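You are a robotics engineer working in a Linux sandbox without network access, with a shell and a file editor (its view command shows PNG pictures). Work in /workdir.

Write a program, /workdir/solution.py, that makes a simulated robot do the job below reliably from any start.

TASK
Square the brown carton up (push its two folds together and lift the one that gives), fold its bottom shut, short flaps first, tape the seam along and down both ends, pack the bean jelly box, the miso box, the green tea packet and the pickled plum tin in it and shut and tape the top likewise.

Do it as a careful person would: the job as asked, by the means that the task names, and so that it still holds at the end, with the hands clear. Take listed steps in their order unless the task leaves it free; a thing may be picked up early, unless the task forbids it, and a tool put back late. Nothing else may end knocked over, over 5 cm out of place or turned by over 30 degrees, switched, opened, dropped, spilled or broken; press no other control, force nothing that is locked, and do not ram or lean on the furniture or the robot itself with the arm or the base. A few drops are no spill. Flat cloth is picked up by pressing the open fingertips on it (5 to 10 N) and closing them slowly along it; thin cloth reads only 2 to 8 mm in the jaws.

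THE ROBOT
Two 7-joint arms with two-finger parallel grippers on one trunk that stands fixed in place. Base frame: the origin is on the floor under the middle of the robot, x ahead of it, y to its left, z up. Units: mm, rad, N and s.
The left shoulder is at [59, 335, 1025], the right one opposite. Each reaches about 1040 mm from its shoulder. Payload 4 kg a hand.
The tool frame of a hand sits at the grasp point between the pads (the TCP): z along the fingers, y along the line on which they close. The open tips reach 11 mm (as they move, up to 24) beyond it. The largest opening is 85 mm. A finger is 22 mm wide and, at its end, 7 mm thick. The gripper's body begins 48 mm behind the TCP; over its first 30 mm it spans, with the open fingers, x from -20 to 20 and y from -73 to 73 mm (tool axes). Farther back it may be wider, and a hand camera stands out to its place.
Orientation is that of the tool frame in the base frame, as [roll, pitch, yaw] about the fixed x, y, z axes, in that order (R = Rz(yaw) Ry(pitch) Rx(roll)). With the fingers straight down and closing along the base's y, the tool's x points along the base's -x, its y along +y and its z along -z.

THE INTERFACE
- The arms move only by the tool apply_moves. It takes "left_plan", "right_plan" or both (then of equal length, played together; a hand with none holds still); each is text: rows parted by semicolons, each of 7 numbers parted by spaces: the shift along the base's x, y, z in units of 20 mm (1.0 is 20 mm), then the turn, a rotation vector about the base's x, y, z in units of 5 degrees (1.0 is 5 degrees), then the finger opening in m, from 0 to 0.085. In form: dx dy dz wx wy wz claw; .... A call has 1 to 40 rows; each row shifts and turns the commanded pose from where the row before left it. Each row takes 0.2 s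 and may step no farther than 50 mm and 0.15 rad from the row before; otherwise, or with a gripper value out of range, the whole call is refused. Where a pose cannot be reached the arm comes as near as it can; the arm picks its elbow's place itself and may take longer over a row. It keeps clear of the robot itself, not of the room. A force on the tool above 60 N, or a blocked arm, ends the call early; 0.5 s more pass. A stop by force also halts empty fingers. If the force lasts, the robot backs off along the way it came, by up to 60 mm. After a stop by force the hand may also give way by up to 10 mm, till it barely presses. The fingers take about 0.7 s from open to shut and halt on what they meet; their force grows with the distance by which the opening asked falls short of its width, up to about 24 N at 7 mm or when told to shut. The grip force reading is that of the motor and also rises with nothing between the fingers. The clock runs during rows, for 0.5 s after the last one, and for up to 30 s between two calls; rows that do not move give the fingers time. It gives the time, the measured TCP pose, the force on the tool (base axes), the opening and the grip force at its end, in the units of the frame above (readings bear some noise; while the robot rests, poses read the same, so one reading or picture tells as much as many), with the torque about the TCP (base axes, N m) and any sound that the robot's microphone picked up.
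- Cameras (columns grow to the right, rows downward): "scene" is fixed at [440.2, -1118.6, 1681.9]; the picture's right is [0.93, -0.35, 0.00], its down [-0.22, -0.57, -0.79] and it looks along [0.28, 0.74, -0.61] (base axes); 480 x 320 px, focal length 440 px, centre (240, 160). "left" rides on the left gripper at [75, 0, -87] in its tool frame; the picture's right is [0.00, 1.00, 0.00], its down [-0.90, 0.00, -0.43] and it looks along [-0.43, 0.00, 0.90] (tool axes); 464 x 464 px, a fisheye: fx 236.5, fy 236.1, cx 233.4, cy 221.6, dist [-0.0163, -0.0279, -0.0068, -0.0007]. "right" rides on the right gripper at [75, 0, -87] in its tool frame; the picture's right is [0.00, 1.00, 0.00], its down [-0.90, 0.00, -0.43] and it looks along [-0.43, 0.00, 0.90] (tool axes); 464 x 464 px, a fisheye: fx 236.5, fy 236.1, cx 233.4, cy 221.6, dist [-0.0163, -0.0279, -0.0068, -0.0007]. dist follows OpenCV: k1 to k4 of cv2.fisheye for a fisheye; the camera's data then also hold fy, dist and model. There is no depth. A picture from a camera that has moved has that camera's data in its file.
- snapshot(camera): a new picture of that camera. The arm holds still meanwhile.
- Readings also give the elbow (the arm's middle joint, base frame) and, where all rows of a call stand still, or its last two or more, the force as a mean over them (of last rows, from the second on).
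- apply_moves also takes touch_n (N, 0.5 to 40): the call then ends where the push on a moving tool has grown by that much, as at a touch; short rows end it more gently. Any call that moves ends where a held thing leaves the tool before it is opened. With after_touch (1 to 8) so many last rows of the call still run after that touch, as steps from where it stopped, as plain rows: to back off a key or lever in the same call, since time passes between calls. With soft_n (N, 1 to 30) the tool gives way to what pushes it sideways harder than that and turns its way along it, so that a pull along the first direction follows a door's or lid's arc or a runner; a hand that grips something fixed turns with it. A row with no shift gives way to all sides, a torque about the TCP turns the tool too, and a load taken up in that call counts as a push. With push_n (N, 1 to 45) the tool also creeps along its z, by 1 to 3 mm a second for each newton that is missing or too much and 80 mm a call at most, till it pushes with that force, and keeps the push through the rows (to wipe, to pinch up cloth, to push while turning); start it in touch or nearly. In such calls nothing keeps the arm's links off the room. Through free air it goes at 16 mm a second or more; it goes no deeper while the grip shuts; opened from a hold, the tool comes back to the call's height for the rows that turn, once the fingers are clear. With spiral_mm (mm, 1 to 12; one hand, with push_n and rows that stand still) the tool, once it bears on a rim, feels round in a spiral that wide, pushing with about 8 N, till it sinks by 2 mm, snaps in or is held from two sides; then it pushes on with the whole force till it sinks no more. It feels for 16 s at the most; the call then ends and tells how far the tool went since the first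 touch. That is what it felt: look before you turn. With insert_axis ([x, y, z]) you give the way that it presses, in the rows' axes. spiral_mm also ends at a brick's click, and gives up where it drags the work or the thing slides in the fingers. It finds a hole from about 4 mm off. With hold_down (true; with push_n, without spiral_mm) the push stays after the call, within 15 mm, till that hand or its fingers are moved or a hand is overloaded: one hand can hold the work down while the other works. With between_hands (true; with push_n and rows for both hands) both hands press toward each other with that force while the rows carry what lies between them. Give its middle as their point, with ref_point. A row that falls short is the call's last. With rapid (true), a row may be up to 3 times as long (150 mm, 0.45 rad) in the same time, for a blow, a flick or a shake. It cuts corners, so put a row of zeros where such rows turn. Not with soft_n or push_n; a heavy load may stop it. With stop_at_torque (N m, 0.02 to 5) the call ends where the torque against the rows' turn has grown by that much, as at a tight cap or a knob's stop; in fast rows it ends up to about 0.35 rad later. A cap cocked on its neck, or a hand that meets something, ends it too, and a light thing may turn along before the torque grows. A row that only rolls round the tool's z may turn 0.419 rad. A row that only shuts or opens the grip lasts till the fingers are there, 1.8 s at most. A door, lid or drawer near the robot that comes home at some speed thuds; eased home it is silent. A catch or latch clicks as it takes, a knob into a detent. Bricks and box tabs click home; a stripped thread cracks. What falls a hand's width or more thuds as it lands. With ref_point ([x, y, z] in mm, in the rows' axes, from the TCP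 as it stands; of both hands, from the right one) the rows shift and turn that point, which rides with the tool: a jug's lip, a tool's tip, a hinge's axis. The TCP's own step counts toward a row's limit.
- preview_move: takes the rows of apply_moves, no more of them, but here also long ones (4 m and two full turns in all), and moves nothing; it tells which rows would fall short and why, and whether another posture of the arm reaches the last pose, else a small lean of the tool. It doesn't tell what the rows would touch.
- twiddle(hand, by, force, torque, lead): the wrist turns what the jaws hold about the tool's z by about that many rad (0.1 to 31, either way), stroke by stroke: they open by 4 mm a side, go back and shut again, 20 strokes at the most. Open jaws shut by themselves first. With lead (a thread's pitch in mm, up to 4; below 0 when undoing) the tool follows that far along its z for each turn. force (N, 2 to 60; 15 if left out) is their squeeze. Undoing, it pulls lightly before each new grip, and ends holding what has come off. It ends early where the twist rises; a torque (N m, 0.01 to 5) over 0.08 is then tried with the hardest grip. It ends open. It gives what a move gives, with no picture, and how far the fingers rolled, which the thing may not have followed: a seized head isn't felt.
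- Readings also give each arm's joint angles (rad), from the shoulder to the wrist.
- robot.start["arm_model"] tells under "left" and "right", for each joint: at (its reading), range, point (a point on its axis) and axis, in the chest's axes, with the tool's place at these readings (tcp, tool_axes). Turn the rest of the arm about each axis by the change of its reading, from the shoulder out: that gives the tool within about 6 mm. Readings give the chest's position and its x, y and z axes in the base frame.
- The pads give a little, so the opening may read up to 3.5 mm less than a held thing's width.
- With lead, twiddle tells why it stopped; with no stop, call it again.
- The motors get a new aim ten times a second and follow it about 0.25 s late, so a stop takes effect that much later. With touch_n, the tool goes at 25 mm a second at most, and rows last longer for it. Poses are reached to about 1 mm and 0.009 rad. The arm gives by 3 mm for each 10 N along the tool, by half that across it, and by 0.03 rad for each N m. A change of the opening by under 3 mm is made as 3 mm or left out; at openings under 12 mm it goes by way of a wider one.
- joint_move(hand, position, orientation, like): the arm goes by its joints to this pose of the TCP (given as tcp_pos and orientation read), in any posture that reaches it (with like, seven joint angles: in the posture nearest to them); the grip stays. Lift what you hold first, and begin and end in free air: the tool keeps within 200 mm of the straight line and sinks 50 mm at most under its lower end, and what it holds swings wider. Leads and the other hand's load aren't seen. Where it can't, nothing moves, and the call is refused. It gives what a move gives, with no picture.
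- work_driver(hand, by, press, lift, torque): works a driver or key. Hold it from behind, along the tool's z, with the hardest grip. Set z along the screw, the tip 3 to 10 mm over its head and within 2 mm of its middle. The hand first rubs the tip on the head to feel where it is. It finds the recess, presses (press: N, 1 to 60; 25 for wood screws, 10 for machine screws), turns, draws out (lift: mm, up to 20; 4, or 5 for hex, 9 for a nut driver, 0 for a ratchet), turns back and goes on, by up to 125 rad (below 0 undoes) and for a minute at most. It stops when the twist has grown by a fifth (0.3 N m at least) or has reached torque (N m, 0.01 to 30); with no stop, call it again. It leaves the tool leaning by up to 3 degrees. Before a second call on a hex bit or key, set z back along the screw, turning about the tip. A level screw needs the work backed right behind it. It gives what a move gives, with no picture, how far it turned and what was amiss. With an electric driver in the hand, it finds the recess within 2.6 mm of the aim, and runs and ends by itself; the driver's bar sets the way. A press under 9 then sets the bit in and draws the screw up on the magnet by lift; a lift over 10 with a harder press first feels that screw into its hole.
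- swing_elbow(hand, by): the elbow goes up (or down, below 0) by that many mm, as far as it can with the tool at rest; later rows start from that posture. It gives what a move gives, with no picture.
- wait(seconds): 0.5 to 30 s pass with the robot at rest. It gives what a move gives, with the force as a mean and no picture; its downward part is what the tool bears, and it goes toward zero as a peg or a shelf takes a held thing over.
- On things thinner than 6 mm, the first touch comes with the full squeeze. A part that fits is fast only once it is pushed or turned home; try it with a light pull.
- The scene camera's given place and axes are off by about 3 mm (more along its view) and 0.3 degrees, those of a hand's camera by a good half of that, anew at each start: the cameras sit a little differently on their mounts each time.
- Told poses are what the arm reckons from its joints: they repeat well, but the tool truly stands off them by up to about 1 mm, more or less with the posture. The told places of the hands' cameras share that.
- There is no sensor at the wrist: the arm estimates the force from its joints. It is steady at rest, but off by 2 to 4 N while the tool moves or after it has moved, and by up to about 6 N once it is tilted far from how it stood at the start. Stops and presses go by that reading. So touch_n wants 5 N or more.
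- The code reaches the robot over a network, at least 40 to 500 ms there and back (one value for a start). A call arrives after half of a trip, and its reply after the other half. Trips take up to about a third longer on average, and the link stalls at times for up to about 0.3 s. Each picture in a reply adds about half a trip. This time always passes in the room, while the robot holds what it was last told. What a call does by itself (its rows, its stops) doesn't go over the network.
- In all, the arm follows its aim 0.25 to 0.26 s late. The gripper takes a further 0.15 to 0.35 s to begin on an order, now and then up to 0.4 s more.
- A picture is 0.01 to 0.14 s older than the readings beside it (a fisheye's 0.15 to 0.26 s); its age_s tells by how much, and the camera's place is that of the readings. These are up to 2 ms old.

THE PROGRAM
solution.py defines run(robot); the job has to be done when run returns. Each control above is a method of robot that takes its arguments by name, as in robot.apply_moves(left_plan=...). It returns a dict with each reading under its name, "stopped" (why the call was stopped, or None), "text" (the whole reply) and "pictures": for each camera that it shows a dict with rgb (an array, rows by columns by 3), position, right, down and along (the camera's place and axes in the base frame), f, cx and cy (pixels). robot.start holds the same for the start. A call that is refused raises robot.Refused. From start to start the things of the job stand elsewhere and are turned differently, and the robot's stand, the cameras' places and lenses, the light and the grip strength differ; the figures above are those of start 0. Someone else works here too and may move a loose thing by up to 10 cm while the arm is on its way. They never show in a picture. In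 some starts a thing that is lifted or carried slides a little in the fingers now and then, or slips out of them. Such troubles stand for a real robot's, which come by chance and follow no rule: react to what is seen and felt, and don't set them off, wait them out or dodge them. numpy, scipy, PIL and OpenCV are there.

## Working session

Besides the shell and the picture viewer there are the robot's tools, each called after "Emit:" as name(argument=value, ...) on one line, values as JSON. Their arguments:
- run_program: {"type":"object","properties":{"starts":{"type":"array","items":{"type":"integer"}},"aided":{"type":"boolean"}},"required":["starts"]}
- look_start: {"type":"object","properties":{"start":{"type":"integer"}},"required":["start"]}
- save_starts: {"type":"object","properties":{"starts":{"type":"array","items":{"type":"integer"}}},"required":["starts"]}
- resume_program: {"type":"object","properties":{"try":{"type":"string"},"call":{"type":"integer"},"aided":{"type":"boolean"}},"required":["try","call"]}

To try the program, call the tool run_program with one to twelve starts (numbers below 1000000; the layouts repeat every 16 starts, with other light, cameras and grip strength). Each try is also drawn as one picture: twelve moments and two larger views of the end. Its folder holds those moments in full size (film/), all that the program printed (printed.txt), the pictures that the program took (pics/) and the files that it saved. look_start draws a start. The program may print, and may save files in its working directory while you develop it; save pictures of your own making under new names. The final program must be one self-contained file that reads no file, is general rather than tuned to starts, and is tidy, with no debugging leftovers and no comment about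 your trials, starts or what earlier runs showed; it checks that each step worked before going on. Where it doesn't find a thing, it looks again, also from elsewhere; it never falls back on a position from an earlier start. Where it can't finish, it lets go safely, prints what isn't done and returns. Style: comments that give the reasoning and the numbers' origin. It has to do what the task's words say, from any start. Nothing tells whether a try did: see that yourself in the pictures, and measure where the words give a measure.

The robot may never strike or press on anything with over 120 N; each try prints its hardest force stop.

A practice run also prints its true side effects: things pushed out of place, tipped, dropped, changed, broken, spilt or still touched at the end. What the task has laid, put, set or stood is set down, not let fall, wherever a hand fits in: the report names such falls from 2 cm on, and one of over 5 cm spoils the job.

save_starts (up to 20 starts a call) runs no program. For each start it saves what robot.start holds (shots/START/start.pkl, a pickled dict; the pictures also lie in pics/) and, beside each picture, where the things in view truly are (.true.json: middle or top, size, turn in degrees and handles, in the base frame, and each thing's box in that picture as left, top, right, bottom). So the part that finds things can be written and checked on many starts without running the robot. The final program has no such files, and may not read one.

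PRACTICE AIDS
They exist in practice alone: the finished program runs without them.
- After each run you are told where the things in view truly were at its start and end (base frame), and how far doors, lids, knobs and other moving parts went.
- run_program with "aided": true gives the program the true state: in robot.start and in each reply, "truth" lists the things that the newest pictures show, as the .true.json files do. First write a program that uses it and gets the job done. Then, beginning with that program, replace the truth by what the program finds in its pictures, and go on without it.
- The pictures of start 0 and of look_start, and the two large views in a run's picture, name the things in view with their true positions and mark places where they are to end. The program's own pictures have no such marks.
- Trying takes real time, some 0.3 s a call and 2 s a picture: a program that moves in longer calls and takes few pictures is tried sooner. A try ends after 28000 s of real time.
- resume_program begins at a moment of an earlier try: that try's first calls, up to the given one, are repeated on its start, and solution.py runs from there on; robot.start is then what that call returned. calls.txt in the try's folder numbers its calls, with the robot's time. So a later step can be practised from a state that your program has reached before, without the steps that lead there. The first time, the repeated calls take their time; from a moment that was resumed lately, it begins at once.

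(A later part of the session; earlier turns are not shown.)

```bash
cd /workdir; cat src/40_planner.py src/50_motion.py src/60_vision.py
```

```text
# ---------------------------------------------------------------------------------------
# Planning. A score of 1 means that every ball has the room it wants, 0 that one touches.
# ---------------------------------------------------------------------------------------

GOOD, PASSABLE = 0.7, 0.3


def fittest(score):
    """Which candidates pass; if hardly any do, those that come nearest, so that better ones can be bred from them."""
    return np.argsort(-score, kind="stable")[:max(12, (score > 0.05).sum())]


class Plan:
    """Many candidate ways for one or both hands through the same stages, of which one is chosen.

    fill(plan, *arguments) draws the free choices and adds the stages. Given a parent, the
    choices are drawn near to those of its best candidates.
    """

    def __init__(self, fill, arguments, random, count, parent=None, spread=0.0):
        self.random, self.count, self.parent, self.spread = random, count, parent, spread
        self.draws, self.stages, self.solids, self.ways, self.cost = [], [], [], {}, {}
        self.other = {}     # from which pose on a resting arm will be where (as balls), if not where it is
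        self.busy = ()      # hands that are at work already, and so must go on from their present posture
        self.score, self.merit, self.best, self.joints, self.elite = -99.0, -99.0, {}, {}, []
        fill(self, *arguments)

    def some(self, low, high):
        draw = self.random.uniform(0, 1, self.count)
        if self.parent:
            near = np.resize(self.parent.draws[len(self.draws)][self.parent.elite], self.count)
            draw = np.clip(near + self.random.normal(0, self.spread, self.count) * (np.arange(self.count) > 1), 0, 0.999)
        self.draws.append(draw)
        return low + (high - low) * draw

    def any(self, *choices):
        return np.array(choices)[self.some(0, len(choices)).astype(int)]

    def add(self, stage, solids, **poses):
        """Appends a pose for each hand (one left out stays), with poses between for the checks."""
        full = lambda a, *shape: np.broadcast_to(a, (self.count, *shape))
        poses = {h: Pose(full(p.place, 3), full(p.tool, 3, 3), p.gap, full(p.press, 3)) for h, p in poses.items()}
        poses = {**{h: way[-1] for h, way in self.ways.items()}, **poses}
        lines = {h: between((way[-1].place, way[-1].tool), (poses[h].place, poses[h].tool), 32, 0.3)
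                 for h, way in self.ways.items()}
        parts = max([n for n, _ in lines.values()], default=1)
        for k in range(1, parts + 1):
            for hand, pose in poses.items():
                self.ways.setdefault(hand, []).append(Pose(*lines[hand][1](k / parts), pose.gap) if k < parts else pose)
            self.stages.append(stage if k == parts else None)
            self.solids.append(solids)

    def poses(self, *stages):
        """The chosen poses of these stages, for each hand."""
        return {h: [Pose(p.place[self.best[h]] + p.press[self.best[h]], p.tool[self.best[h]], p.gap)
                    for p, stage in zip(way, self.stages) if stage in stages] for h, way in self.ways.items()}

    def placed(self, arm, hand, k, which):
        """The hand's balls at the kth pose of some candidates: centres, radius and room."""
        pose, balls = self.ways[hand][k], arm.hand(self.ways[hand][k].gap)
        return pose.place[which, None] + balls[:, :3] @ flip(pose.tool[which]), balls[:, 3], balls[:, 4]

    def shortlist(self, arm, hand, now, still):
        """One hand's best (bonus, score, candidate, postures); still is the resting arm's balls, if any."""
        def room(k, centres, radius, wanted):
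            free = np.hstack([distance(centres[:, part], self.solids[k], (radius + wanted)[part].max())
                              for part in np.array_split(np.arange(len(radius)), 1 + len(radius) // 30)])
            balls = [still] + [balls for first, balls in self.other.items() if first <= k]
            if balls[-1] is not None:
                free = np.minimum(free, distance_to_balls(centres, balls[-1]) - 8)
            return ((free - radius) / wanted).min(1)

        way, cost = self.ways[hand], self.cost.get(hand, 0) + np.zeros(self.count)
        score = np.minimum(1, np.min([arm.stretch(p.place + p.press, p.tool) for p in way], 0))
        top = fittest(score)
        if score.max() < -1.5:
            return []
        for k in range(len(way)):
            score[top] = np.minimum(score[top], room(k, *self.placed(arm, hand, k, top)))
            top = top[fittest(score[top])]
        top = top[np.argsort(cost[top] - score[top])[:40]]

        # Postures for the first pose: from the present one, and from seeds all over the joints' ranges.
        seeds = 1 if hand in self.busy else max(20, 120 // len(top))
        which = np.repeat(top, seeds)
        q = self.random.uniform(arm.low, arm.high, (len(which), 7))
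        q[:, 0], q[:, 1], q[:, 3] = q[:, 0] * 0.6, np.abs(q[:, 1]) * 0.7, np.abs(q[:, 3])
        for k in range(min(seeds, 5)):
            q[k::seeds] = now + self.random.normal(0, 0.15 * k, (len(top), 7))
        if self.parent and seeds > 1:
            q[5::seeds] = self.parent.joints[hand][0]
        q = wrap(arm.track(q, way[0].place[which], way[0].tool[which], 22, 1e-3)[0], 2 * np.pi)
        score, path = score[which], np.zeros((len(which), 0, 7))
        for k, pose in enumerate(way):
            q, error, points = arm.track(q, pose.place[which], pose.tool[which], 3)
            links = arm.links(points)
            own = norm(links[:, :3, None] - self.placed(arm, hand, k, which)[0][:, None, ::3]).min((1, 2))
            score = np.min([score, 2 - error / 2, arm.ease(q), (own - 75) / 40, (arm.elbow_rise(points) - 20 + 15 * k) / 40,
                            room(k, links, LINKS[:, 3], LINKS[:, 4])], 0)
            alive = fittest(score)
            q, which, score, path = q[alive], which[alive], score[alive], np.hstack([path, q[:, None]])[alive]
        # An elbow that is high and on its own side leaves the most freedom for the steps to come.
        elbow = (points[alive, 3] - arm.shoulder) @ vec(0, 0.4 * SIDE[hand], 1)
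        travel = np.abs(path[:, 0] - now).max(1) + 2 * (path[:, 0, 5] * now[5] < 0)     # a wrist that flips swings wide
        bonus = elbow / 2000 - cost[which] - 0.05 * travel
        chosen = []
        for i in np.argsort(-score - bonus):
            if len(chosen) < 60 and sum(c[2] == which[i] for c in chosen) < 2:
                chosen.append((bonus[i], score[i], which[i], path[i]))
        return chosen

    def choose(self, bot):
        hands = list(self.ways)
        still = bot.balls(OTHER[hands[0]]) if len(hands) == 1 else None
        lists = []
        for hand in hands:
            lists.append(self.shortlist(bot.arms[hand], hand, bot.joints(hand), still))
            if not lists[-1]:
                return self
        bodies = {}

        def body(hand, entry):
            if id(entry) not in bodies:
                bodies[id(entry)] = [bot.arms[hand].body(q[None], pose.gap) for q, pose in zip(entry[3], self.ways[hand])]
            return bodies[id(entry)]

        def apart(a, b):
            # The robot itself refuses to bring its two arms nearer than about 8 mm.
            return min(((cdist(p[0], q[0]) - s[:, :1] - t[:, 0] - 8) / np.maximum(s[:, 1:], t[:, 1])).min()
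                       for (p, s), (q, t) in zip(body(hands[0], a), body(hands[1], b)))

        # Sets in the order of their own merit, till none can be among the best in spite of the room between the arms.
        ranking = []
        for entries in sorted(itertools.product(*lists), key=lambda es: -min(e[1] for e in es) - np.mean([e[0] for e in es]))[:900]:
            bonus, score = np.mean([e[0] for e in entries]), min(e[1] for e in entries)
            if len(ranking) > 5 and score + bonus <= ranking[5][0]:
                break
            score = min(score, apart(*entries)) if len(hands) == 2 else score
            ranking = sorted(ranking + [(score + bonus, score, entries)], key=lambda r: -r[0])[:6]
        self.merit, self.score, entries = ranking[0]
        self.best, self.joints = ({h: e[i] for h, e in zip(hands, entries)} for i in (2, 3))
        self.elite = [e[2] for _, _, entries in ranking for e in entries]
        return self


def best_plan(bot, what, options, enough=GOOD):
    """The plan of the first of these options, each (fill, arguments...), that is good; or else the best."""
    best = None
    for fill, *arguments in options:
        plan = Plan(fill, arguments, bot.random, 500).choose(bot)
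        for spread, hopeless in ((0.25, -5), (0.18, -2), (0.12, -0.8), (0.1, 0), (0.06, 0.15)):
            if hopeless < plan.score < enough + spread:
                plan = max(plan, Plan(fill, arguments, bot.random, 150, plan, spread).choose(bot), key=lambda p: p.merit)
        if best is None or plan.score > best.score:
            best = plan
        if plan.score >= enough:
            break
    if best is None or best.score < PASSABLE:
        raise Trouble("no way to " + what)
    return best


def find_route(arm, start, goal, gap, solids, other, seed):
    """Postures from start to goal between which the joints can turn evenly, clear of everything."""
    def clearance(q):
        centres, sizes = arm.body(q, gap)
        free = np.minimum(distance(centres, solids, 100), distance_to_balls(centres, other)) - sizes[:, 0]
        own = norm(centres[:, :3, None] - centres[:, None, len(LINKS)::3]).min((1, 2)) - 75
        return np.min([free.min(1), own, arm.elbow_rise(arm.forward(q)[2]) - 10], 0)

    ends = clearance(np.array([start, goal]))

    def advance(a, b):
        """The last free posture on the way from a to b."""
        q = np.linspace(a, b, int(np.abs(b - a).max() / 0.05) + 2)
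        # 30 mm all round, but near either end no more than there is at that end.
        wanted = np.min([np.full(len(q), 30.0)] + [room - 4 + 25 * norm(q - end) for room, end in zip(ends, (start, goal))], 0)
        blocked = np.flatnonzero(clearance(q) < wanted)
        return q[max(blocked[0] - 2, 0)] if len(blocked) else b

    # Two trees of free ways grow from both ends till they meet; a branch is a list of postures.
    random, trees = np.random.default_rng(seed), ([[start]], [[goal]])
    low, high = np.maximum(arm.low + 0.15, (-9, 0.15, -9, 0.5, -9, -9, -9)), arm.high - 0.15
    for k in range(1200):
        target, branches = np.clip((start, goal)[k % 2] + random.normal(0, min(k / 40, 1), 7) * random.uniform(), low, high), {}
        for side in (k % 2, 1 - k % 2):
            nearest = min(trees[side], key=lambda branch: norm(branch[-1] - target))
            reached, wanted = advance(nearest[-1], target), target
            branches[side], target = nearest + [reached], reached
            trees[side].append(branches[side])
        if reached is wanted:
            route, short = branches[0] + branches[1][::-1], [start]
            while len(route) > 1:
                skip = next((i for i in range(len(route) - 1, 1, -1) if advance(route[0], route[i]) is route[i]), 1)
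                route = route[skip:]
                short.append(route[0])
            return short
    return None


# ---------------------------------------------------------------------------------------
# Moving
# ---------------------------------------------------------------------------------------

class Bot:
    """The robot, with its last readings and the poses that its hands were last told."""

    def __init__(self, robot):
        self.robot, self.last, self.heard = robot, robot.start, ""
        self.carrying, self.random = set(), np.random.default_rng(0)
        self.arms = {h: Arm(robot.start, h) for h in HANDS}
        self.told = {h: Pose(self.place(h), self.tool(h), min(85.0, self.gap(h))) for h in HANDS}

    def place(self, hand):
        return np.array(self.last[hand + "_tcp_pos"], float)

    def tool(self, hand):
        return Rotation.from_euler("xyz", self.last[hand + "_orientation"]).as_matrix()

    def gap(self, hand):
        return float(self.last[hand + "_finger_gap"])

    def force(self, hand):
        return np.array(self.last[hand + "_force"], float)

    def joints(self, hand):
        return np.array(self.last[hand + "_joint angles"], float)

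    def balls(self, hand):
        return self.arms[hand].balls(self.joints(hand), self.gap(hand))

    def call(self, control, **arguments):
        self.last = {**self.last, **getattr(self.robot, control)(**arguments)}
        self.heard += " ".join(re.findall(r"heard:.*", self.last["text"]))

    def halted(self):
        """After a stop the robot goes on from where the hands are."""
        self.told = {h: Pose(self.place(h), self.tool(h), self.told[h].gap) for h in HANDS}

    def go(self, ways, step=20.0, angle=0.1, **options):
        """Takes the hands through lists of poses together, in rows of at most step mm and angle rad.

        Tells whether a touch that was asked for ended the move; any other stop is Trouble.
        """
        rows, last = {h: [] for h in ways}, {h: self.told[h] for h in ways}
        for poses in zip(*ways.values()):
            poses = dict(zip(ways, poses))
            lines = {h: between((last[h].place, last[h].tool), (p.place, p.tool), step, angle) for h, p in poses.items()}
            parts = max(n for n, _ in lines.values())
            for hand, pose in poses.items():
                gaps = np.linspace(last[hand].gap, pose.gap, parts + 1)
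                rows[hand] += [Pose(*lines[hand][1](k / parts), gaps[k]) for k in range(1, parts + 1)]
            last = poses
        for _ in range(30):
            self.call("apply_moves", **{h + "_plan": self.write(h, rows[h][:40]) for h in ways}, **options)
            text, done = self.last["text"], 40
            if self.last["stopped"] or re.search("out of reach|fell short", text):
                self.halted()
                if "as much as was asked" in text:
                    return True
                # Card that leaves two open tips is taken for a lost load and ends the call: go on.
                row = re.search(r"stopped in row (\d+) \((\w+) hand\): the held thing left", text)
                if not row or row.group(2) in self.carrying:
                    raise Trouble("a move was stopped: %s" % (self.last["stopped"] or "out of reach"))
                done = min(int(row.group(1)), len(rows[row.group(2)]) - 1)
            rows = {h: rows[h][done:] for h in ways}
            if not any(rows.values()):
                return False
        raise Trouble("a move was stopped again and again")

    def write(self, hand, poses):
        """Poses as the text of rows, in the interface's units, within its limits of 50 mm and 0.15 rad."""
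        rows = []
        for pose in poses:
            told = self.told[hand]
            shift, spin = pose.place - told.place, rotvec(pose.tool @ told.tool.T)
            shift, spin = shift * min(1, 49 / (norm(shift) + 1e-9)), spin * min(1, 0.148 / (norm(spin) + 1e-9))
            rows.append(" ".join("%.5f" % n for n in (*shift / 20, *np.degrees(spin) / 5, pose.gap / 1000)))
            self.told[hand] = Pose(told.place + shift, Rotation.from_rotvec(spin).as_matrix() @ told.tool, pose.gap)
        return ";".join(rows)

    def play(self, plan, *stages, shift=None, gap=None, only=None, **options):
        """Plays stages of a plan; if given, with a correction to each hand's places, another opening, or one hand only."""
        ways = {h: [(p if gap is None else p.opened(gap)) + (shift or {}).get(h, 0) for p in way]
                for h, way in plan.poses(*stages).items() if only in (None, h)}
        return self.go(ways, **options)

    def grip(self, **gaps):
        self.go({h: [self.told[h].opened(gap)] for h, gap in gaps.items()})

    def begin(self, plan, solids):
        """Brings the hands to a plan's first poses, in the postures that it needs."""
        first = {h: way[0] for h, way in plan.poses(plan.stages[0]).items() if h not in plan.busy}
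        gaps = {h: p.gap for h, p in first.items() if abs(p.gap - self.told[h].gap) > 3}
        if gaps:
            self.grip(**gaps)
        for attempt in range(6):
            for hand in list(first)[::(1, -1)[attempt % 2]]:
                route = find_route(self.arms[hand], self.joints(hand), plan.joints[hand][0], self.gap(hand),
                                   solids, self.balls(OTHER[hand]), attempt)
                if route and self.travel(hand, route, first[hand], 0.9 / (1 + attempt / 2)):
                    del first[hand]
            if not first:
                return
        raise Trouble("no free way for the arms")

    def travel(self, hand, route, end, stride):
        """Tells whether the arm kept to the route. joint_move finds no long ways, so it gets strides of some rad."""
        def pose(q):
            place, tool = (a[0] for a in self.arms[hand].forward(q[None])[:2])
            return end if np.allclose(q, route[-1]) else Pose(place, tool, end.gap)

        for start, goal in zip(route, route[1:]):
            strides = np.linspace(start, goal, int(np.abs(goal - start).max() / stride) + 2)
            for before, q in zip(strides, strides[1:]):
                aimed = pose(q).opened(self.told[hand].gap)
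                try:
                    self.call("joint_move", hand=hand, position=aimed.place.tolist(), like=q.tolist(),
                              orientation=Rotation.from_matrix(aimed.tool).as_euler("xyz").tolist())
                    if self.last["stopped"]:
                        self.halted()
                        raise Trouble("an arm was stopped on its way: %s" % self.last["stopped"])
                    self.told[hand] = aimed
                except self.robot.Refused:
                    # It wants more room from the other arm than rows do.
                    self.go({hand: [pose(p).opened(aimed.gap) for p in np.linspace(before, q, 7)[1:]]}, 35, 0.12)
                if np.abs(self.joints(hand) - q).max() > 0.35:
                    return False
        return True


# ---------------------------------------------------------------------------------------
# Seeing
# ---------------------------------------------------------------------------------------

class View:
    """A picture, its camera, and which of its pixels don't show the robot."""

    def __init__(self, picture, robot_balls):
        self.rgb = np.asarray(picture["rgb"])[..., :3].astype(np.float32)
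        self.place = np.array(picture["position"], float)
        self.axes = np.column_stack([picture[k] for k in ("right", "down", "along")]).astype(float)
        self.focal = np.array([picture["f"], picture.get("fy", picture["f"])])
        self.middle = np.array([picture["cx"], picture["cy"]])
        self.dist = np.array(picture["dist"]) if picture.get("model") == "fisheye" else None
        self.balls = robot_balls

    def project(self, points):
        """The pixels of points, and which of them lie in the picture."""
        local = (points - self.place) @ self.axes
        if self.dist is None:
            plane, ahead = local[..., :2] / np.maximum(local[..., 2:], 1), local[..., 2] > 1
        else:
            off = norm(local[..., :2]) + 1e-9
            angle = np.arctan2(off, local[..., 2])
            bent = angle * (1 + np.polyval(np.append(self.dist[::-1], 0), angle ** 2))
            plane, ahead = local[..., :2] * col(bent / off), angle < 1.06    # beyond, the lens's rim is dark
        pixels = self.middle + self.focal * plane
        return pixels, ahead & (pixels > 1).all(-1) & (pixels < np.array(self.rgb.shape[1::-1]) - 2).all(-1)

    def sample(self, image, pixels):
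        flat = pixels.reshape(-1, 2).astype(np.float32)
        padded = np.resize(flat, (len(flat) // 1000 + 1, 1000, 2))      # remap takes no very long rows
        values = cv2.remap(image, padded, None, cv2.INTER_LINEAR, borderMode=cv2.BORDER_REPLICATE)
        return values.reshape(-1, *image.shape[2:])[:len(flat)].reshape(*pixels.shape[:-1], *image.shape[2:])


def find_room(views):
    """The table's front edge and its end at the side wall.

    The wood is a warmer colour than floor and wall, so in a view from above the two lines are
    those, square to each other, across which the warmth rises the most.
    """
    step, best = 5, (0, None)
    grid = vec(*np.meshgrid(np.arange(-300, 1500, step), np.arange(-1200, 1200, step), indexing="ij"), TABLE)
    rise, count = 0, 0
    for view in views:
        pixels, seen = view.project(grid)
        colour = cv2.GaussianBlur(view.sample(view.rgb, pixels), (0, 0), 1) + 8
        seen = cv2.erode(seen.astype(np.uint8), np.ones((7, 7)))
        warmth = np.clip(np.log(colour[..., 0] / colour[..., 2]), 0.2, 0.65)
        rise, count = rise + np.stack(np.gradient(warmth), -1) * col(seen), count + seen
    rise = (rise / col(np.maximum(count, 1))).astype(np.float32)
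    depth, left = np.meshgrid(np.arange(300, 1250, step), np.arange(-800, 900, step), indexing="ij")
    for yaw in np.arange(-60, 60.1, 1.0):
        deep, leftward = heading(yaw)[:2], heading(yaw + 90)[:2]
        cells = (col(depth) * deep + col(left) * leftward - grid[0, 0, :2]) / step
        turned = cv2.remap(rise, cells[..., ::-1].astype(np.float32), None, cv2.INTER_LINEAR)
        front = np.clip(turned @ deep, -0.03, 0.03)[:80].sum(1)
        row = front.argmax()
        wall = np.clip(-turned @ leftward, -0.03, 0.03)[row:row + 150, 200:].sum(0)
        if front[row] + wall.max() > best[0]:
            best = front[row] + wall.max(), Room(heading(yaw) * depth[row, 0] + heading(yaw + 90) * left[0, 200 + wall.argmax()], yaw)
    return best[1]
```

```bash
cd /workdir; cat src/70_plans.py
```

```text
# ---------------------------------------------------------------------------------------
# The ways of doing each step. around(carton) gives all the blocks with the carton like that.
# ---------------------------------------------------------------------------------------

CAMERA = np.array([75.0, 0.0, -87.0])


def plan_look(plan, bot, hand, target, solids, gap, near=(380, 480), azimuth=None, lean=(20, 55)):
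    """A pose from which the hand's camera sees a point, by default from the hand's own side.

    The fingers hide the lower half of the picture, so they, not the lens, point at the target.
    """
    if azimuth is None:
        home = bearing(bot.arms[hand].shoulder - target)
        azimuth = sorted((home, home - SIDE[hand] * 70))
    tool, away = aim(plan.some(*azimuth), plan.some(*lean), plan.some(-180, 180)), plan.some(*near)
    plan.add("look", solids, **{hand: Pose(target - tool[..., 2] * col(away) - tool @ CAMERA, tool, gap)})


def plan_slide(plan, hand, carton, goal, around):
    """Two open tips push the flat carton's far edge till it lies at goal.

    They straddle the line on which the table's friction acts. That passes the carton's middle
    by the square of its mean radius (120 mm), times the turn (in rad) for each mm of the way.
    """
    gap = 80
    along, _, far = carton.axes.T
    way, yaw = goal.centre - carton.centre, wrap(bearing(goal.axes[:, 2]) - bearing(far))
    mean = turn(Z, yaw / 2) @ carton.axes
    aside = 120 ** 2 * np.radians(yaw) / norm(way) + (HIGH / 2 + FLAP) * (way @ mean[:, 0]) / (way @ mean[:, 2])
    tool = turn(along, plan.some(-30, 30)) @ frame(-Z, along * col(plan.any(-1, 1)))
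    pose = touch(level(carton.centre + far * (HIGH / 2 + FLAP) + along * np.clip(aside, -125, 125)), tool, gap, -far)
    pose = pose + Z * col(TABLE + 1.5 + touch(0 * Z, tool, gap, -Z).place[:, 2] - pose.place[:, 2])
    pose = pose + far * col(np.maximum(0, 9 * dot(tool[..., 2], far)))      # leaning over it, they meet its upper layer first
    plan.cost = {hand: np.abs(dot(tool[..., 2], far)) / 3}
    plan.add("start", around(carton), **{hand: pose + far * 15 + Z * 110})
    plan.add("down", around(carton), **{hand: pose + far * 15})
    for t in np.linspace(0, 1, 5):
        state = carton.turned(turn(Z, yaw * t), carton.centre + way * t)
        end = pose.carried(turn(Z, yaw * t), carton.centre, state.centre)
        plan.add("push", around(state), **{hand: end})
    plan.add("leave", around(goal), **{hand: end + goal.axes[:, 2] * 12})
    plan.add("leave", around(goal), **{hand: end + goal.axes[:, 2] * 12 + Z * 130})


def plan_squaring(plan, carton, slide, around):
    """The left hand backs the left fold, the right hand pushes the right fold and lifts it.

    Flat, the right fold's hinge lies 5.4 mm above the left one's, and this is the push's only
    lever: so the left tips bear as low as they can, and a right tip's edge just above that hinge.
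    The creases spring back by 45 degrees, so the carton is taken past square to its limit of 135.
    Meanwhile it slides to the right by slide mm, as it then leans out over the left fold.
    """
    gap = 36
    along, _, far = carton.axes.T
    rising = lambda skew: Z * sind(skew) - along * cosd(skew)
    floor = lambda skew: carton.wall(0)[0] - along * np.interp(skew, (25, 75), (0, slide))

    def state(skew):
        return carton.but(skew=skew, centre=floor(skew) + rising(skew) * WIDE / 2)

    tilt = {h: plan.some(-58, 58) for h in HANDS}
    spot = {h: far * col(plan.some(-32, 32)) for h in HANDS}
    left = turn(along, tilt["left"]) @ frame(-Z, along) @ turn(Z, plan.any(0, 90, 180, 270))
    finger, later = plan.any(-1, 1), plan.some(20, 45)
    right = turn(along, tilt["right"]) @ frame(-Z, -along * col(finger))
    plan.cost = {h: np.abs(tilt[h]) / 250 + norm(spot[h]) / 300 for h in HANDS}

    def stop(skew, press=0):
        tool = turn(far, -(7 + (later - 7) * np.interp(skew, (40, 60), (0, 1)))) @ left
        pose = touch(floor(skew) + along * LONG / 2 + spot["left"], tool, 0, -along)
        rise = TABLE + (0.3 if skew < 30 else 2) + touch(0 * Z, tool, 0, -Z).place[:, 2] - pose.place[:, 2]
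        face = (CARD - rise * cosd(skew)) / sind(skew) if skew > 50 else 0
        return (pose + Z * col(rise) + along * col(face)).pressing(-along * press)

    def lift(skew, press=0):
        # From 45 degrees on, the outer finger slips down the wall till the inner one bears on the top.
        tool = turn(far, np.interp(skew, (40, 45, 90, 135), (15, 45, 45, 22.5))) @ right
        point = floor(skew) - along * LONG / 2 + spot["right"]
        if skew <= 40:
            point, into = point + rising(skew) * WIDE + Z * 1.2, along
        else:
            into = along * sind(skew) + Z * cosd(skew)
            point = point + rising(skew) * (WIDE - np.interp(skew, (45, 90, 135), (10, 22.3, 18.2))) - into * CARD
        way = along if skew < 80 else -rising(skew)
        return touch(point, tool, gap, into, finger).pressing(way * press)

    flat = around(carton)
    plan.add("start", flat, left=stop(2) + along * 10 + Z * 110, right=lift(2) - along * 10 + Z * 110)
    plan.add("down", flat, left=stop(2) + along * 10 + Z * 8, right=lift(2) - along * 10 + Z * 8)
    plan.add("low", flat, left=stop(2) + along * 10, right=lift(2) - along * 10)
    plan.add("squeeze", flat, left=stop(2, 14), right=lift(2, 14))
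    for stage, steps in (("crack", ((4, 14), (6, 14), (9, 14), (12, 14), (16, 13), (20, 12), (25, 10))),
                         ("raise", ((32, 8), (40, 6), (45, 3), (52, 2), (60, 2), (68, 2), (76, 2)))):
        for skew, press in steps:
            plan.add(stage, around(state(skew)), left=stop(skew, press), right=lift(skew, press))
    for skew, press in ((84, 3), (91, 6), (97, 8)):
        plan.add("raise", around(state(skew)), left=stop(skew), right=lift(skew, press))
    # Pressed down by its corner, the carton stays put without the left hand.
    away = stop(97).back(60) + along * 25 + Z * 30
    plan.add("let go", around(state(97)), left=away)
    plan.add("let go", around(state(97)), left=away + Z * 130)
    for skew, press in ((105, 6), (115, 6), (125, 6), (135, 6)):
        plan.add("beyond", around(state(skew)), right=lift(skew, press))
    plan.add("beyond", around(state(135)), right=lift(135).pressing(-rising(135) * 6 + rising(225) * 8))
    for skew in (135, 125, 115, 105, 95, 88):
        plan.add("back", around(state(skew)), right=lift(skew, 4))
    plan.result = state(90)
    plan.add("leave", around(plan.result), right=lift(88).back(45))
    plan.add("leave", around(plan.result), right=lift(88).back(90) + Z * 50)


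def plan_quarter_turn(plan, carton, axis, sense, driver, yaw, spot, around):
    """Both hands take the carton by two opposite walls and turn it by 90 degrees about axis.

    axis points to the left hand's wall. The driver's two open tips turn the carton; the other
    hand is just a pivot with one corner of its shut tips, so it may come from wherever it can.
    The carton is also turned about the upright by yaw, and set down at spot.
    """
    gap = 60
    half = (LONG if abs(axis @ carton.axes[:, 0]) > 0.7 else WIDE) / 2 + CARD
    spin = lambda t: turn(Z, yaw * t) @ turn(axis, 90 * sense * t)
    plan.result = carton.turned(spin(1), spot).resting()
    states = [carton.turned(spin(t), carton.centre + (plan.result.centre - carton.centre) * t).resting()
              for t in np.linspace(0, 1, 10)]
    states = [state.but(centre=state.centre + Z * 28) for state in states]

    out, slant, begin = axis * SIDE[driver], plan.some(30, 62), plan.some(-85, -5)
    radial = apply(turn(axis, sense * begin), Z)
    tool = frame(-out * col(cosd(slant)) - radial * col(sind(slant)), np.cross(out, radial) * col(plan.any(-1, 1)))
    drive = touch(carton.centre + out * half, tool, gap, -out)
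    off, follow = plan.some(-65, 65), plan.some(0, 1)
    pivot_tool = aim(bearing(-out) + off + yaw * (1 - follow) / 2, plan.some(30, 80), plan.some(-180, 180))
    plan.cost = {driver: np.abs(slant - 45) / 200, OTHER[driver]: np.abs(off) / 400}

    def hands(state, t, press=0, clear=0, lift=0):
        now = turn(Z, yaw * t) @ out
        pivot = touch(state.centre - now * half, turn(Z, yaw * t * follow) @ pivot_tool, 0, now)
        return {driver: (drive.carried(spin(t), carton.centre, state.centre) + now * clear + Z * lift).pressing(-now * press),
                OTHER[driver]: (pivot - now * clear + Z * lift).pressing(now * press)}

    plan.add("start", around(carton), **hands(carton, 0, clear=70, lift=70))
    plan.add("near", around(carton), **hands(carton, 0, clear=22))
    plan.add("take", around(carton), **hands(carton, 0, press=7))
    for state, t in zip(states, np.linspace(0, 1, 10)):
        plan.add("turn", around(state), **hands(state, t, press=7))
    plan.add("set", around(plan.result), **{h: p.pressing(p.press - Z * 3) for h, p in hands(plan.result, 1, 7).items()})
    plan.add("set", around(plan.result), **hands(plan.result, 1, clear=12))
    plan.add("leave", around(plan.result), **hands(plan.result, 1, clear=70, lift=90))


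def over_edge(out, tilt, lean, roll):
    """Tool axes that tilt outward over a flap and lean along it; at whole quarters of roll, an edge of the tips lies across its edge."""
    return turn(np.cross(Z, out), tilt) @ turn(out, lean) @ frame(-Z, out) @ turn(Z, roll)


def plan_drag(plan, walls, carton, goal, around):
    """A hand pinches the upright flap of its wall and draws the standing carton to goal.

    Open at both ends, the carton settles some degrees askew and would wedge the short flaps. Two
    hands on opposite flaps set it square on the way, as the table's friction will then keep it.
    """
    yaw = wrap(bearing(goal.axes[:, 0]) - bearing(carton.axes[:, 0]))
    choices = {h: (plan.some(-55, 55), plan.some(-0.6, 0.6) * carton.wall(i)[2], plan.any(0, 180)) for h, i in walls.items()}
    plan.cost = {h: np.abs(lean) / 250 + np.abs(shift) / 400 for h, (lean, shift, _) in choices.items()}

    def add(stage, t, back=0, rise=0, press=0):
        state = carton.turned(turn(Z, yaw * t), carton.centre + (goal.centre - carton.centre) * t)
        state, poses = state.but(skew=carton.skew + (goal.skew - carton.skew) * t), {}
        for hand, (lean, shift, roll) in choices.items():
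            out = state.wall(walls[hand])[1]
            # The pads' middle is 4 mm below the flap's edge.
            tool, point = over_edge(out, 0, lean, roll), state.on_flap(walls[hand], FLAP - 4, np.cross(Z, out) * col(shift))[0]
            poses[hand] = Pose(point - out * CARD / 2 + Z * rise, tool, 26, Z * press).back(6 + back)
        plan.add(stage, around(state), **poses)

    add("start", 0, 30, 40)
    add("near", 0)
    for t in np.linspace(0, 1, 7):
        add("drag", t, press=3)
    add("set", 1)
    add("leave", 1, 30, 50)
    plan.result = goal


ON_EDGE = (0, 12, 25, 38, 50)   # the angles through which a flap is led by its edge


def folding(carton, wall, angle, shift, radius, tilt, tool):
    """Shut fingers hold an upper flap at an angle.

    A fresh crease (0.27 N m short, 0.62 N m long) is far stiffer than the carton (1 N) is heavy,
    so a push on the flap's face would shove the carton away. So the tips bear down on the flap's edge
    as they lead it over: the force stays steep enough for the table's friction (0.5) to hold.
    From 50 degrees on that is so anyway, and they slide down the face toward radius.
    """
    carton = carton.folded(wall, angle)
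    out, tip = carton.wall(wall)[1], carton.flap(wall)[1]
    point, into = carton.on_flap(wall, FLAP + (radius - FLAP) * np.interp(angle, (50, 90), (0, 1)), shift)
    if angle > 50:
        return touch(point, tool, 0, into).pressing(into * 3)
    down = -Z * col(cosd(tilt)) - out * col(sind(tilt))
    return touch(point, tool, 0, down).pressing(-tip * np.interp(angle, (0, 25, 50), (5, 7, 3)))


def plan_crease(plan, hand, carton, wall, deepest, around):
    """A hand folds a short flap into the carton and lets it go; it springs back to 0.6 of that angle."""
    out, begin = carton.wall(wall)[1], max(carton.flaps[1, wall] - 8, 0)
    tilt, lean, roll = plan.some(-2, 28), plan.some(-50, 50), plan.any(0, 90, 180, 270)
    shift, radius, later = plan.some(-45, 45), plan.some(52, 66), (plan.some(-30, 20), plan.some(-30, 30))
    plan.cost = {hand: np.abs(tilt - 15) / 200 + np.abs(lean) / 400 + np.abs(shift) / 400 + (roll % 180 > 0) / 20 + norm(vec(*later)) / 500}

    def push(angle):
        late = np.interp(angle, (50, 95), (0, 1))
        tool = over_edge(out, tilt + later[0] * late, lean + later[1] * late, roll)
        return folding(carton, wall, angle, np.cross(Z, out) * col(shift), radius, tilt, tool)

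    plan.add("start", around(carton), **{hand: push(begin).pressing(0 * Z).back(15) + Z * 18})
    plan.add("near", around(carton), **{hand: push(begin).pressing(0 * Z) + Z * 10})
    for angle in (begin, *(a for a in (*ON_EDGE, 63, 76, 88, 100, 112) if begin < a < deepest - 3), deepest):
        plan.add("fold", around(carton.folded(wall, angle)), **{hand: push(angle)})
    plan.result = carton.folded(wall, 0.6 * deepest)
    free = push(90).pressing(0 * Z) + Z * 45
    plan.add("leave", around(carton.folded(wall, deepest)), **{hand: free})
    plan.add("leave", around(plan.result), **{hand: free.back(20) + Z * 35})


def plan_span(plan, hand, carton, wall, around):
    """Open fingers press both short flaps down, beside the seam; left half open, these would jam the long flaps.

    The fingers span 100 mm, the flaps' tips as they stand nearly as much. So the tilted hand first
    takes one flap down to 80 degrees, where its tip is nearest to the other's, and then catches that.
    """
    other, out, own = (wall + 2) % 4, carton.wall(wall)[1], carton.axes[:, 1] * SIDE[hand]
    aside, lean, roll = plan.some(14, 48), plan.some(-12, 25), plan.any(0, 180)
    plan.cost = {hand: np.abs(lean - 6) / 300 + np.abs(aside - 36) / 200}

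    def add(stage, state, rises=(0, 0), shift=0, press=0):
        near, far = (state.on_flap(i, FLAP, own * col(aside))[0] + Z * rise for i, rise in zip((wall, other), rises))
        tilt = np.degrees(np.arctan2((far - near)[0, 2], (near - far)[0] @ out))
        tool = over_edge(out, tilt, lean * (np.cross(out, Z) @ own), roll)
        pose = touch((near + far) / 2 + out * shift, tool, 85, -Z * cosd(tilt) - out * sind(tilt))
        plan.add(stage, around(state), **{hand: pose.pressing(-Z * press)})

    plan.result, tipped = carton.folded([wall, other], 94), carton.folded(wall, max(80, carton.flaps[1, wall]))
    add("start", carton, (70, 85), 7)
    add("near", carton, (6, 28), 7)
    add("catch", tipped, (0, 10))
    add("catch", tipped.folded(other, tipped.flaps[1, wall]), press=2)
    add("span", plan.result, press=4)
    # The hand must leave room for the first long flap and for the fingers that will fold it.
    for angle in (30, 55, 90):
        state, slant = plan.result.folded(1 - SIDE[hand], angle), Z * cosd(30) - own * sind(30)
        point = state.on_flap(1 - SIDE[hand], FLAP - 30 * (angle > 60), 0)[0]
        plan.add("room", np.vstack([around(state), solid(point + slant * 35, frame(slant, out), (10, 25, 35))]))


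HOLD = 15.0     # aimed this far below the top, a hand presses with about 20 N; the four flaps push back with 14


def plan_long_flap(plan, hand, carton, around, spanning=None, later=None):
    """A hand folds the long flap on its side and presses it down.

    For the first long flap the other hand is still spanning the short ones, and then withdraws.
    The left hand will then spread its fingers aslant over the seam to hold both flaps, near the
    end where the tape arrives last: so it turns their line level and 35 degrees or more off the seam.
    later is the other arm's balls by then, if it has no part in this plan.
    """
    wall, other = 1 + SIDE[hand], OTHER[hand]
    along, across, _ = carton.axes.T
    out = across * SIDE[hand]
    tilt, lean, roll = plan.some(8, 30), plan.some(-58, 58), plan.any(0, 90, 180, 270)
    tool, more = over_edge(out, tilt, lean, roll), plan.some(0, 35)
    shift = along * col(plan.some(-42, -10) if hand == "left" else plan.some(-25, 70))
    radius = plan.some(38, 56)
    plan.cost = {hand: (roll % 180 == 0) / 20 + more / 500 + (56 - radius) / 200}

    def push(angle):
        tilted = turn(np.cross(Z, out), more * np.interp(angle, (50, 90), (0, 1))) @ tool
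        return folding(carton, wall, angle, shift, radius, tilt, tilted)

    holder = {other: spanning + Z * 3} if spanning else {}
    plan.busy = tuple(holder)
    plan.add("start", around(carton), **{hand: push(0).pressing(0 * Z) + Z * 35 + out * 20}, **holder)
    plan.add("near", around(carton), **{hand: push(0).pressing(0 * Z) + Z * 8})
    for angle in (*ON_EDGE, 63, 76, 90):
        plan.result = carton.folded(wall, angle)
        plan.add("fold", around(plan.result), **{hand: push(angle)})
    plan.add("press", around(plan.result), **{hand: push(90).pressing(-Z * HOLD)})
    if spanning:
        plan.add("withdraw", around(plan.result), **{other: spanning.back(110)})
        plan.add("withdraw", around(plan.result), **{other: spanning.back(110) + heading(bearing(-out) + plan.some(-90, 90)) * 70})
    shut = around(carton.folded([0, 2], 90))
    if hand == "right":
        plan.other[len(plan.stages)] = later
        plan.add("wait", shut, right=push(90))
        plan.add("leave", shut, right=push(90) + Z * 20)
        plan.add("leave", shut, right=push(90).back(110) + Z * 70)
        return
    finger, point = plan.any(-1, 1), plan.result.on_flap(wall, radius, shift)[0]
    least = np.degrees(np.arcsin((WIDE / 2 - radius + 18) / (62 + TIP_THICK)))
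    level_tool = aim(bearing(out) + least + (66 - least) * plan.some(0, 1), plan.some(28, 70), 90 - 90 * finger)
    plan.cost["left"] = plan.cost["left"] + norm(rotvec(level_tool @ flip(push(90).tool))) / 10
    turning = between((point, push(90).tool), (point, level_tool), 1, 1)[1]
    for t in np.linspace(0, 1, 7):
        plan.add("turn", around(plan.result), left=touch(point, turning(t)[1], 0, -Z).pressing(-Z * 9))
    # The finger that is farther from the seam stays where it is, the other one goes over.
    plan.other[len(plan.stages)] = later
    for gap in (0, 15, 30, 45, 62):
        plan.add("spread", shut, left=touch(point, level_tool, gap, -Z, -finger))
    plan.add("hold", shut, left=touch(point, level_tool, 62, -Z, -finger).pressing(-Z * HOLD))


def gun_grip(slant=60, spot=-48):
    """The tool's place and axes in the gun's frame, the fingers slant degrees off the handle.

    The pads resist only 0.28 N m about their closing line, so to carry the gun they hold the handle near the roll.
    """
    return vec(spot, HANDLE_Y, 0), frame(vec(cosd(slant), 0, -sind(slant)), -Y)


def at_gun(gun, grip, gap):
    return Pose(gun.centre + apply(gun.axes, grip[0]), gun.axes @ grip[1], gap)


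def plan_gun(plan, gun, grip, solids, gap=50):
    """Down to the gun as it lies and up with it; or, backward, putting it down."""
    pose, rearward = at_gun(gun, grip, gap), plan.some(0, 60)
    plan.cost = {"right": rearward / 300}
    high = pose + Z * col(plan.some(120, 160)) - gun.axes[:, 0] * col(rearward)
    plan.add("start", solids, right=high)
    plan.add("near", solids, right=pose.back(30) + Z * 15)
    plan.add("on", solids, right=pose)
    plan.add("up", solids, right=pose + Z * 25)
    plan.add("up", solids, right=high)


def plan_gun_slide(plan, gun, goal, solids):
    """The right hand, held flat for reach, takes the gun by its handle's end and slides it to goal."""
    grip = gun_grip(plan.some(28, 60), plan.some(-135, -100))
    before, after = (np.vstack([solids, thing.solids()]) for thing in (gun, goal))
    plan.add("start", before, right=at_gun(gun, grip, 50).back(50) + Z * 75)
    plan.add("near", before, right=at_gun(gun, grip, 50).back(30) + Z * 15)
    plan.add("on", before, right=at_gun(gun, grip, 50))
    plan.add("slide", solids, right=at_gun(goal, grip, 50))
    plan.add("leave", after, right=at_gun(goal, grip, 50).back(30) + Z * 15)
    plan.add("leave", after, right=at_gun(goal, grip, 50).back(50) + Z * 75)
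    plan.result = goal


TAB = 48.0      # how far the tape runs down each end


def plan_tape(plan, carton, grip, holding, solids):
    """The roller goes up the far end, along the seam and down the near end, where the blade cuts.

    The handle leans toward the way of travel. On the near end it must lean by 45 degrees or more
    to keep roll and blade off the card; set upright again, the blade swings through the tape.
    The left hand, holding, keeps both flaps down till 80 mm of tape do so; then it makes way
    and presses beside the seam, which keeps the carton from sliding.
    """
    plan.busy, plan.result = ("left",), grip
    far, end = carton.axes[:, 0], LONG / 2 + CARD
    top = carton.centre + Z * (HIGH / 2 + CARD)
    first, middle, last = plan.some(-25, 8), plan.some(0, 40), plan.some(49, 56)
    plan.cost = {"right": np.abs(first + 8) / 200}

    point, into = carton.on_flap(2, plan.some(14, 24), far * col(plan.some(-45, 45)))
    brace = touch(point, turn(Z, plan.some(-40, 8)) @ holding.tool, 0, into)

    def add(stage, point, normal, lean, press=0.0, off=0.0, **left):
        nose = -Z * col(cosd(lean)) + far * col(sind(lean))
        side = far * col(cosd(lean)) + Z * col(sind(lean))
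        axes = np.stack([nose, side, np.cross(nose, side)], -1)
        out = Z * cosd(normal) + far * sind(normal)
        place = top + point + out * (ROLLER_RADIUS + off) + axes @ (grip[0] - ROLLER)
        plan.add(stage, solids, right=Pose(place, axes @ grip[1], 0, -out * press), **left)

    add("start", far * end - Z * TAB, 90, first, off=26, left=holding.pressing(-Z * HOLD))
    add("stick", far * end - Z * TAB, 90, first, 12)
    add("on", far * end - Z * 8, 90, first, 12)
    # Round an edge the push eases off: else the roller hangs on it, and the gun is prised out of line.
    for normal, press, t in ((75, 8, 0), (45, 2, 0.08), (15, 5, 0.16)):
        add("on", far * end, normal, first + (middle - first) * t, press)
    for way, t in ((8, 0.25), (25, 0.45), (45, 0.65), (65, 0.85), (85, 1)):
        add("on", far * (end - way), 0, first + (middle - first) * t, 8)
    plan.add("make way", solids, left=holding + Z * 16)
    plan.add("make way", solids, left=brace + Z * 16)
    plan.add("brace", solids, left=brace.pressing(-Z * HOLD))
    for t in np.linspace(0, 1, 7):
        add("along", far * (end - 85 - 110 * t), 0, middle + (last - middle) * t, 8)
    add("along", -far * end, 0, last, 7)
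    for normal, press in ((-25, 3), (-60, 0), (-85, 3)):
        add("off", -far * end, normal, last, press)
    add("off", -far * end - Z * 14, -90, last, 10)
    add("off", -far * end - Z * TAB, -90, last, 10)
    add("cut", -far * end - Z * TAB, -90, last, off=5)
    add("cut", -far * end - Z * (TAB + 38), -90, last, off=6)
    add("leave", -far * end - Z * (TAB + 30), -90, last - 6, off=30)
    add("leave", -far * end + Z * 20, -90, last - 22, off=55)
    plan.add("let go", solids, left=brace + Z * 25)
    plan.add("let go", solids, left=brace.back(70) + Z * 70)


# Two stacks, one in each half of the carton: the hand fits in only along the carton's middle line.
# Both stay under the short flaps (88 mm above the floor), and the lower one leaves room for a flap to dip.
PACKING = (("miso box", 1), ("green tea packet", -1), ("bean jelly box", 1), ("pickled plum tin", -1))


def plan_pack(plan, hand, name, thing, carton, foot, solids_at_tray, solids):
    """A hand takes a thing by its long sides and stands it in the carton with the middle of its foot at foot."""
    size = np.array(GOODS[name], float)
    along, across, _ = carton.axes.T
    gap = size[1] + 18
    lean = plan.some(0, 32) * plan.any(0, 1, 1)
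    # In the thing's frame: the hand leans along its length, the camera on the upper side.
    tool = aim(180, lean)
    tips = vec(plan.some(-10, 10) * ("tin" not in name), 0, size[2] / 2 - min(22, size[2] - 11))
    local = Pose(tips - tool[..., 2] * tip_reach(size[1]), tool, gap)
    yaw = bearing(thing.axes[:, 0]) + (plan.some(-180, 180) if "tin" in name else plan.any(0, 180))
    take = local.carried(turn(Z, yaw), 0 * Z, thing.centre)
    final = bearing(along) + plan.any(0, 180) + plan.some(-6, 6)
    centre = foot + Z * size[2] / 2
    put = local.carried(turn(Z, final), 0 * Z, centre)
    plan.cost = {hand: lean / 200 + np.abs(tips[:, 0]) / 100 + np.abs(wrap(final - bearing(along), 180)) / 60}

    over = carton.centre[2] + HIGH / 2 + FLAP + size[2] / 2 + 22
    start, end = level(thing.centre, over), level(centre, over)
    swing = wrap(final - yaw) + 360 * plan.any(0, 0, 0, -1, 1)
    swing = np.where(np.abs(swing) > 250, wrap(swing), swing)
    tilt = turn(np.cross(Z, heading(plan.some(0, 360))), plan.some(0, 16))  # aloft it may tilt, for reach
    plan.add("start", solids_at_tray, **{hand: take + Z * 110})
    plan.add("near", solids_at_tray, **{hand: take})
    plan.add("lift", solids_at_tray, **{hand: take + Z * 45})
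    for t in np.linspace(0, 1, 5):
        aloft = local.carried(tilt @ turn(Z, yaw + swing * t), 0 * Z, start + (end - start) * t)
        plan.add("carry", solids, **{hand: aloft.opened(size[1])})
    plan.add("in", solids, **{hand: put.opened(size[1]) + Z * (over - centre[2] - 55)})
    plan.add("in", solids, **{hand: put.opened(size[1]) + Z * 12})
    plan.add("down", solids, **{hand: put.opened(size[1] + 9)})
    plan.add("leave", solids, **{hand: put.opened(size[1] + 9) + Z * (over - centre[2] - 55)})
    plan.add("leave", solids, **{hand: aloft.opened(size[1] + 9)})
    plan.result = goods(name, centre, bearing(along))
```

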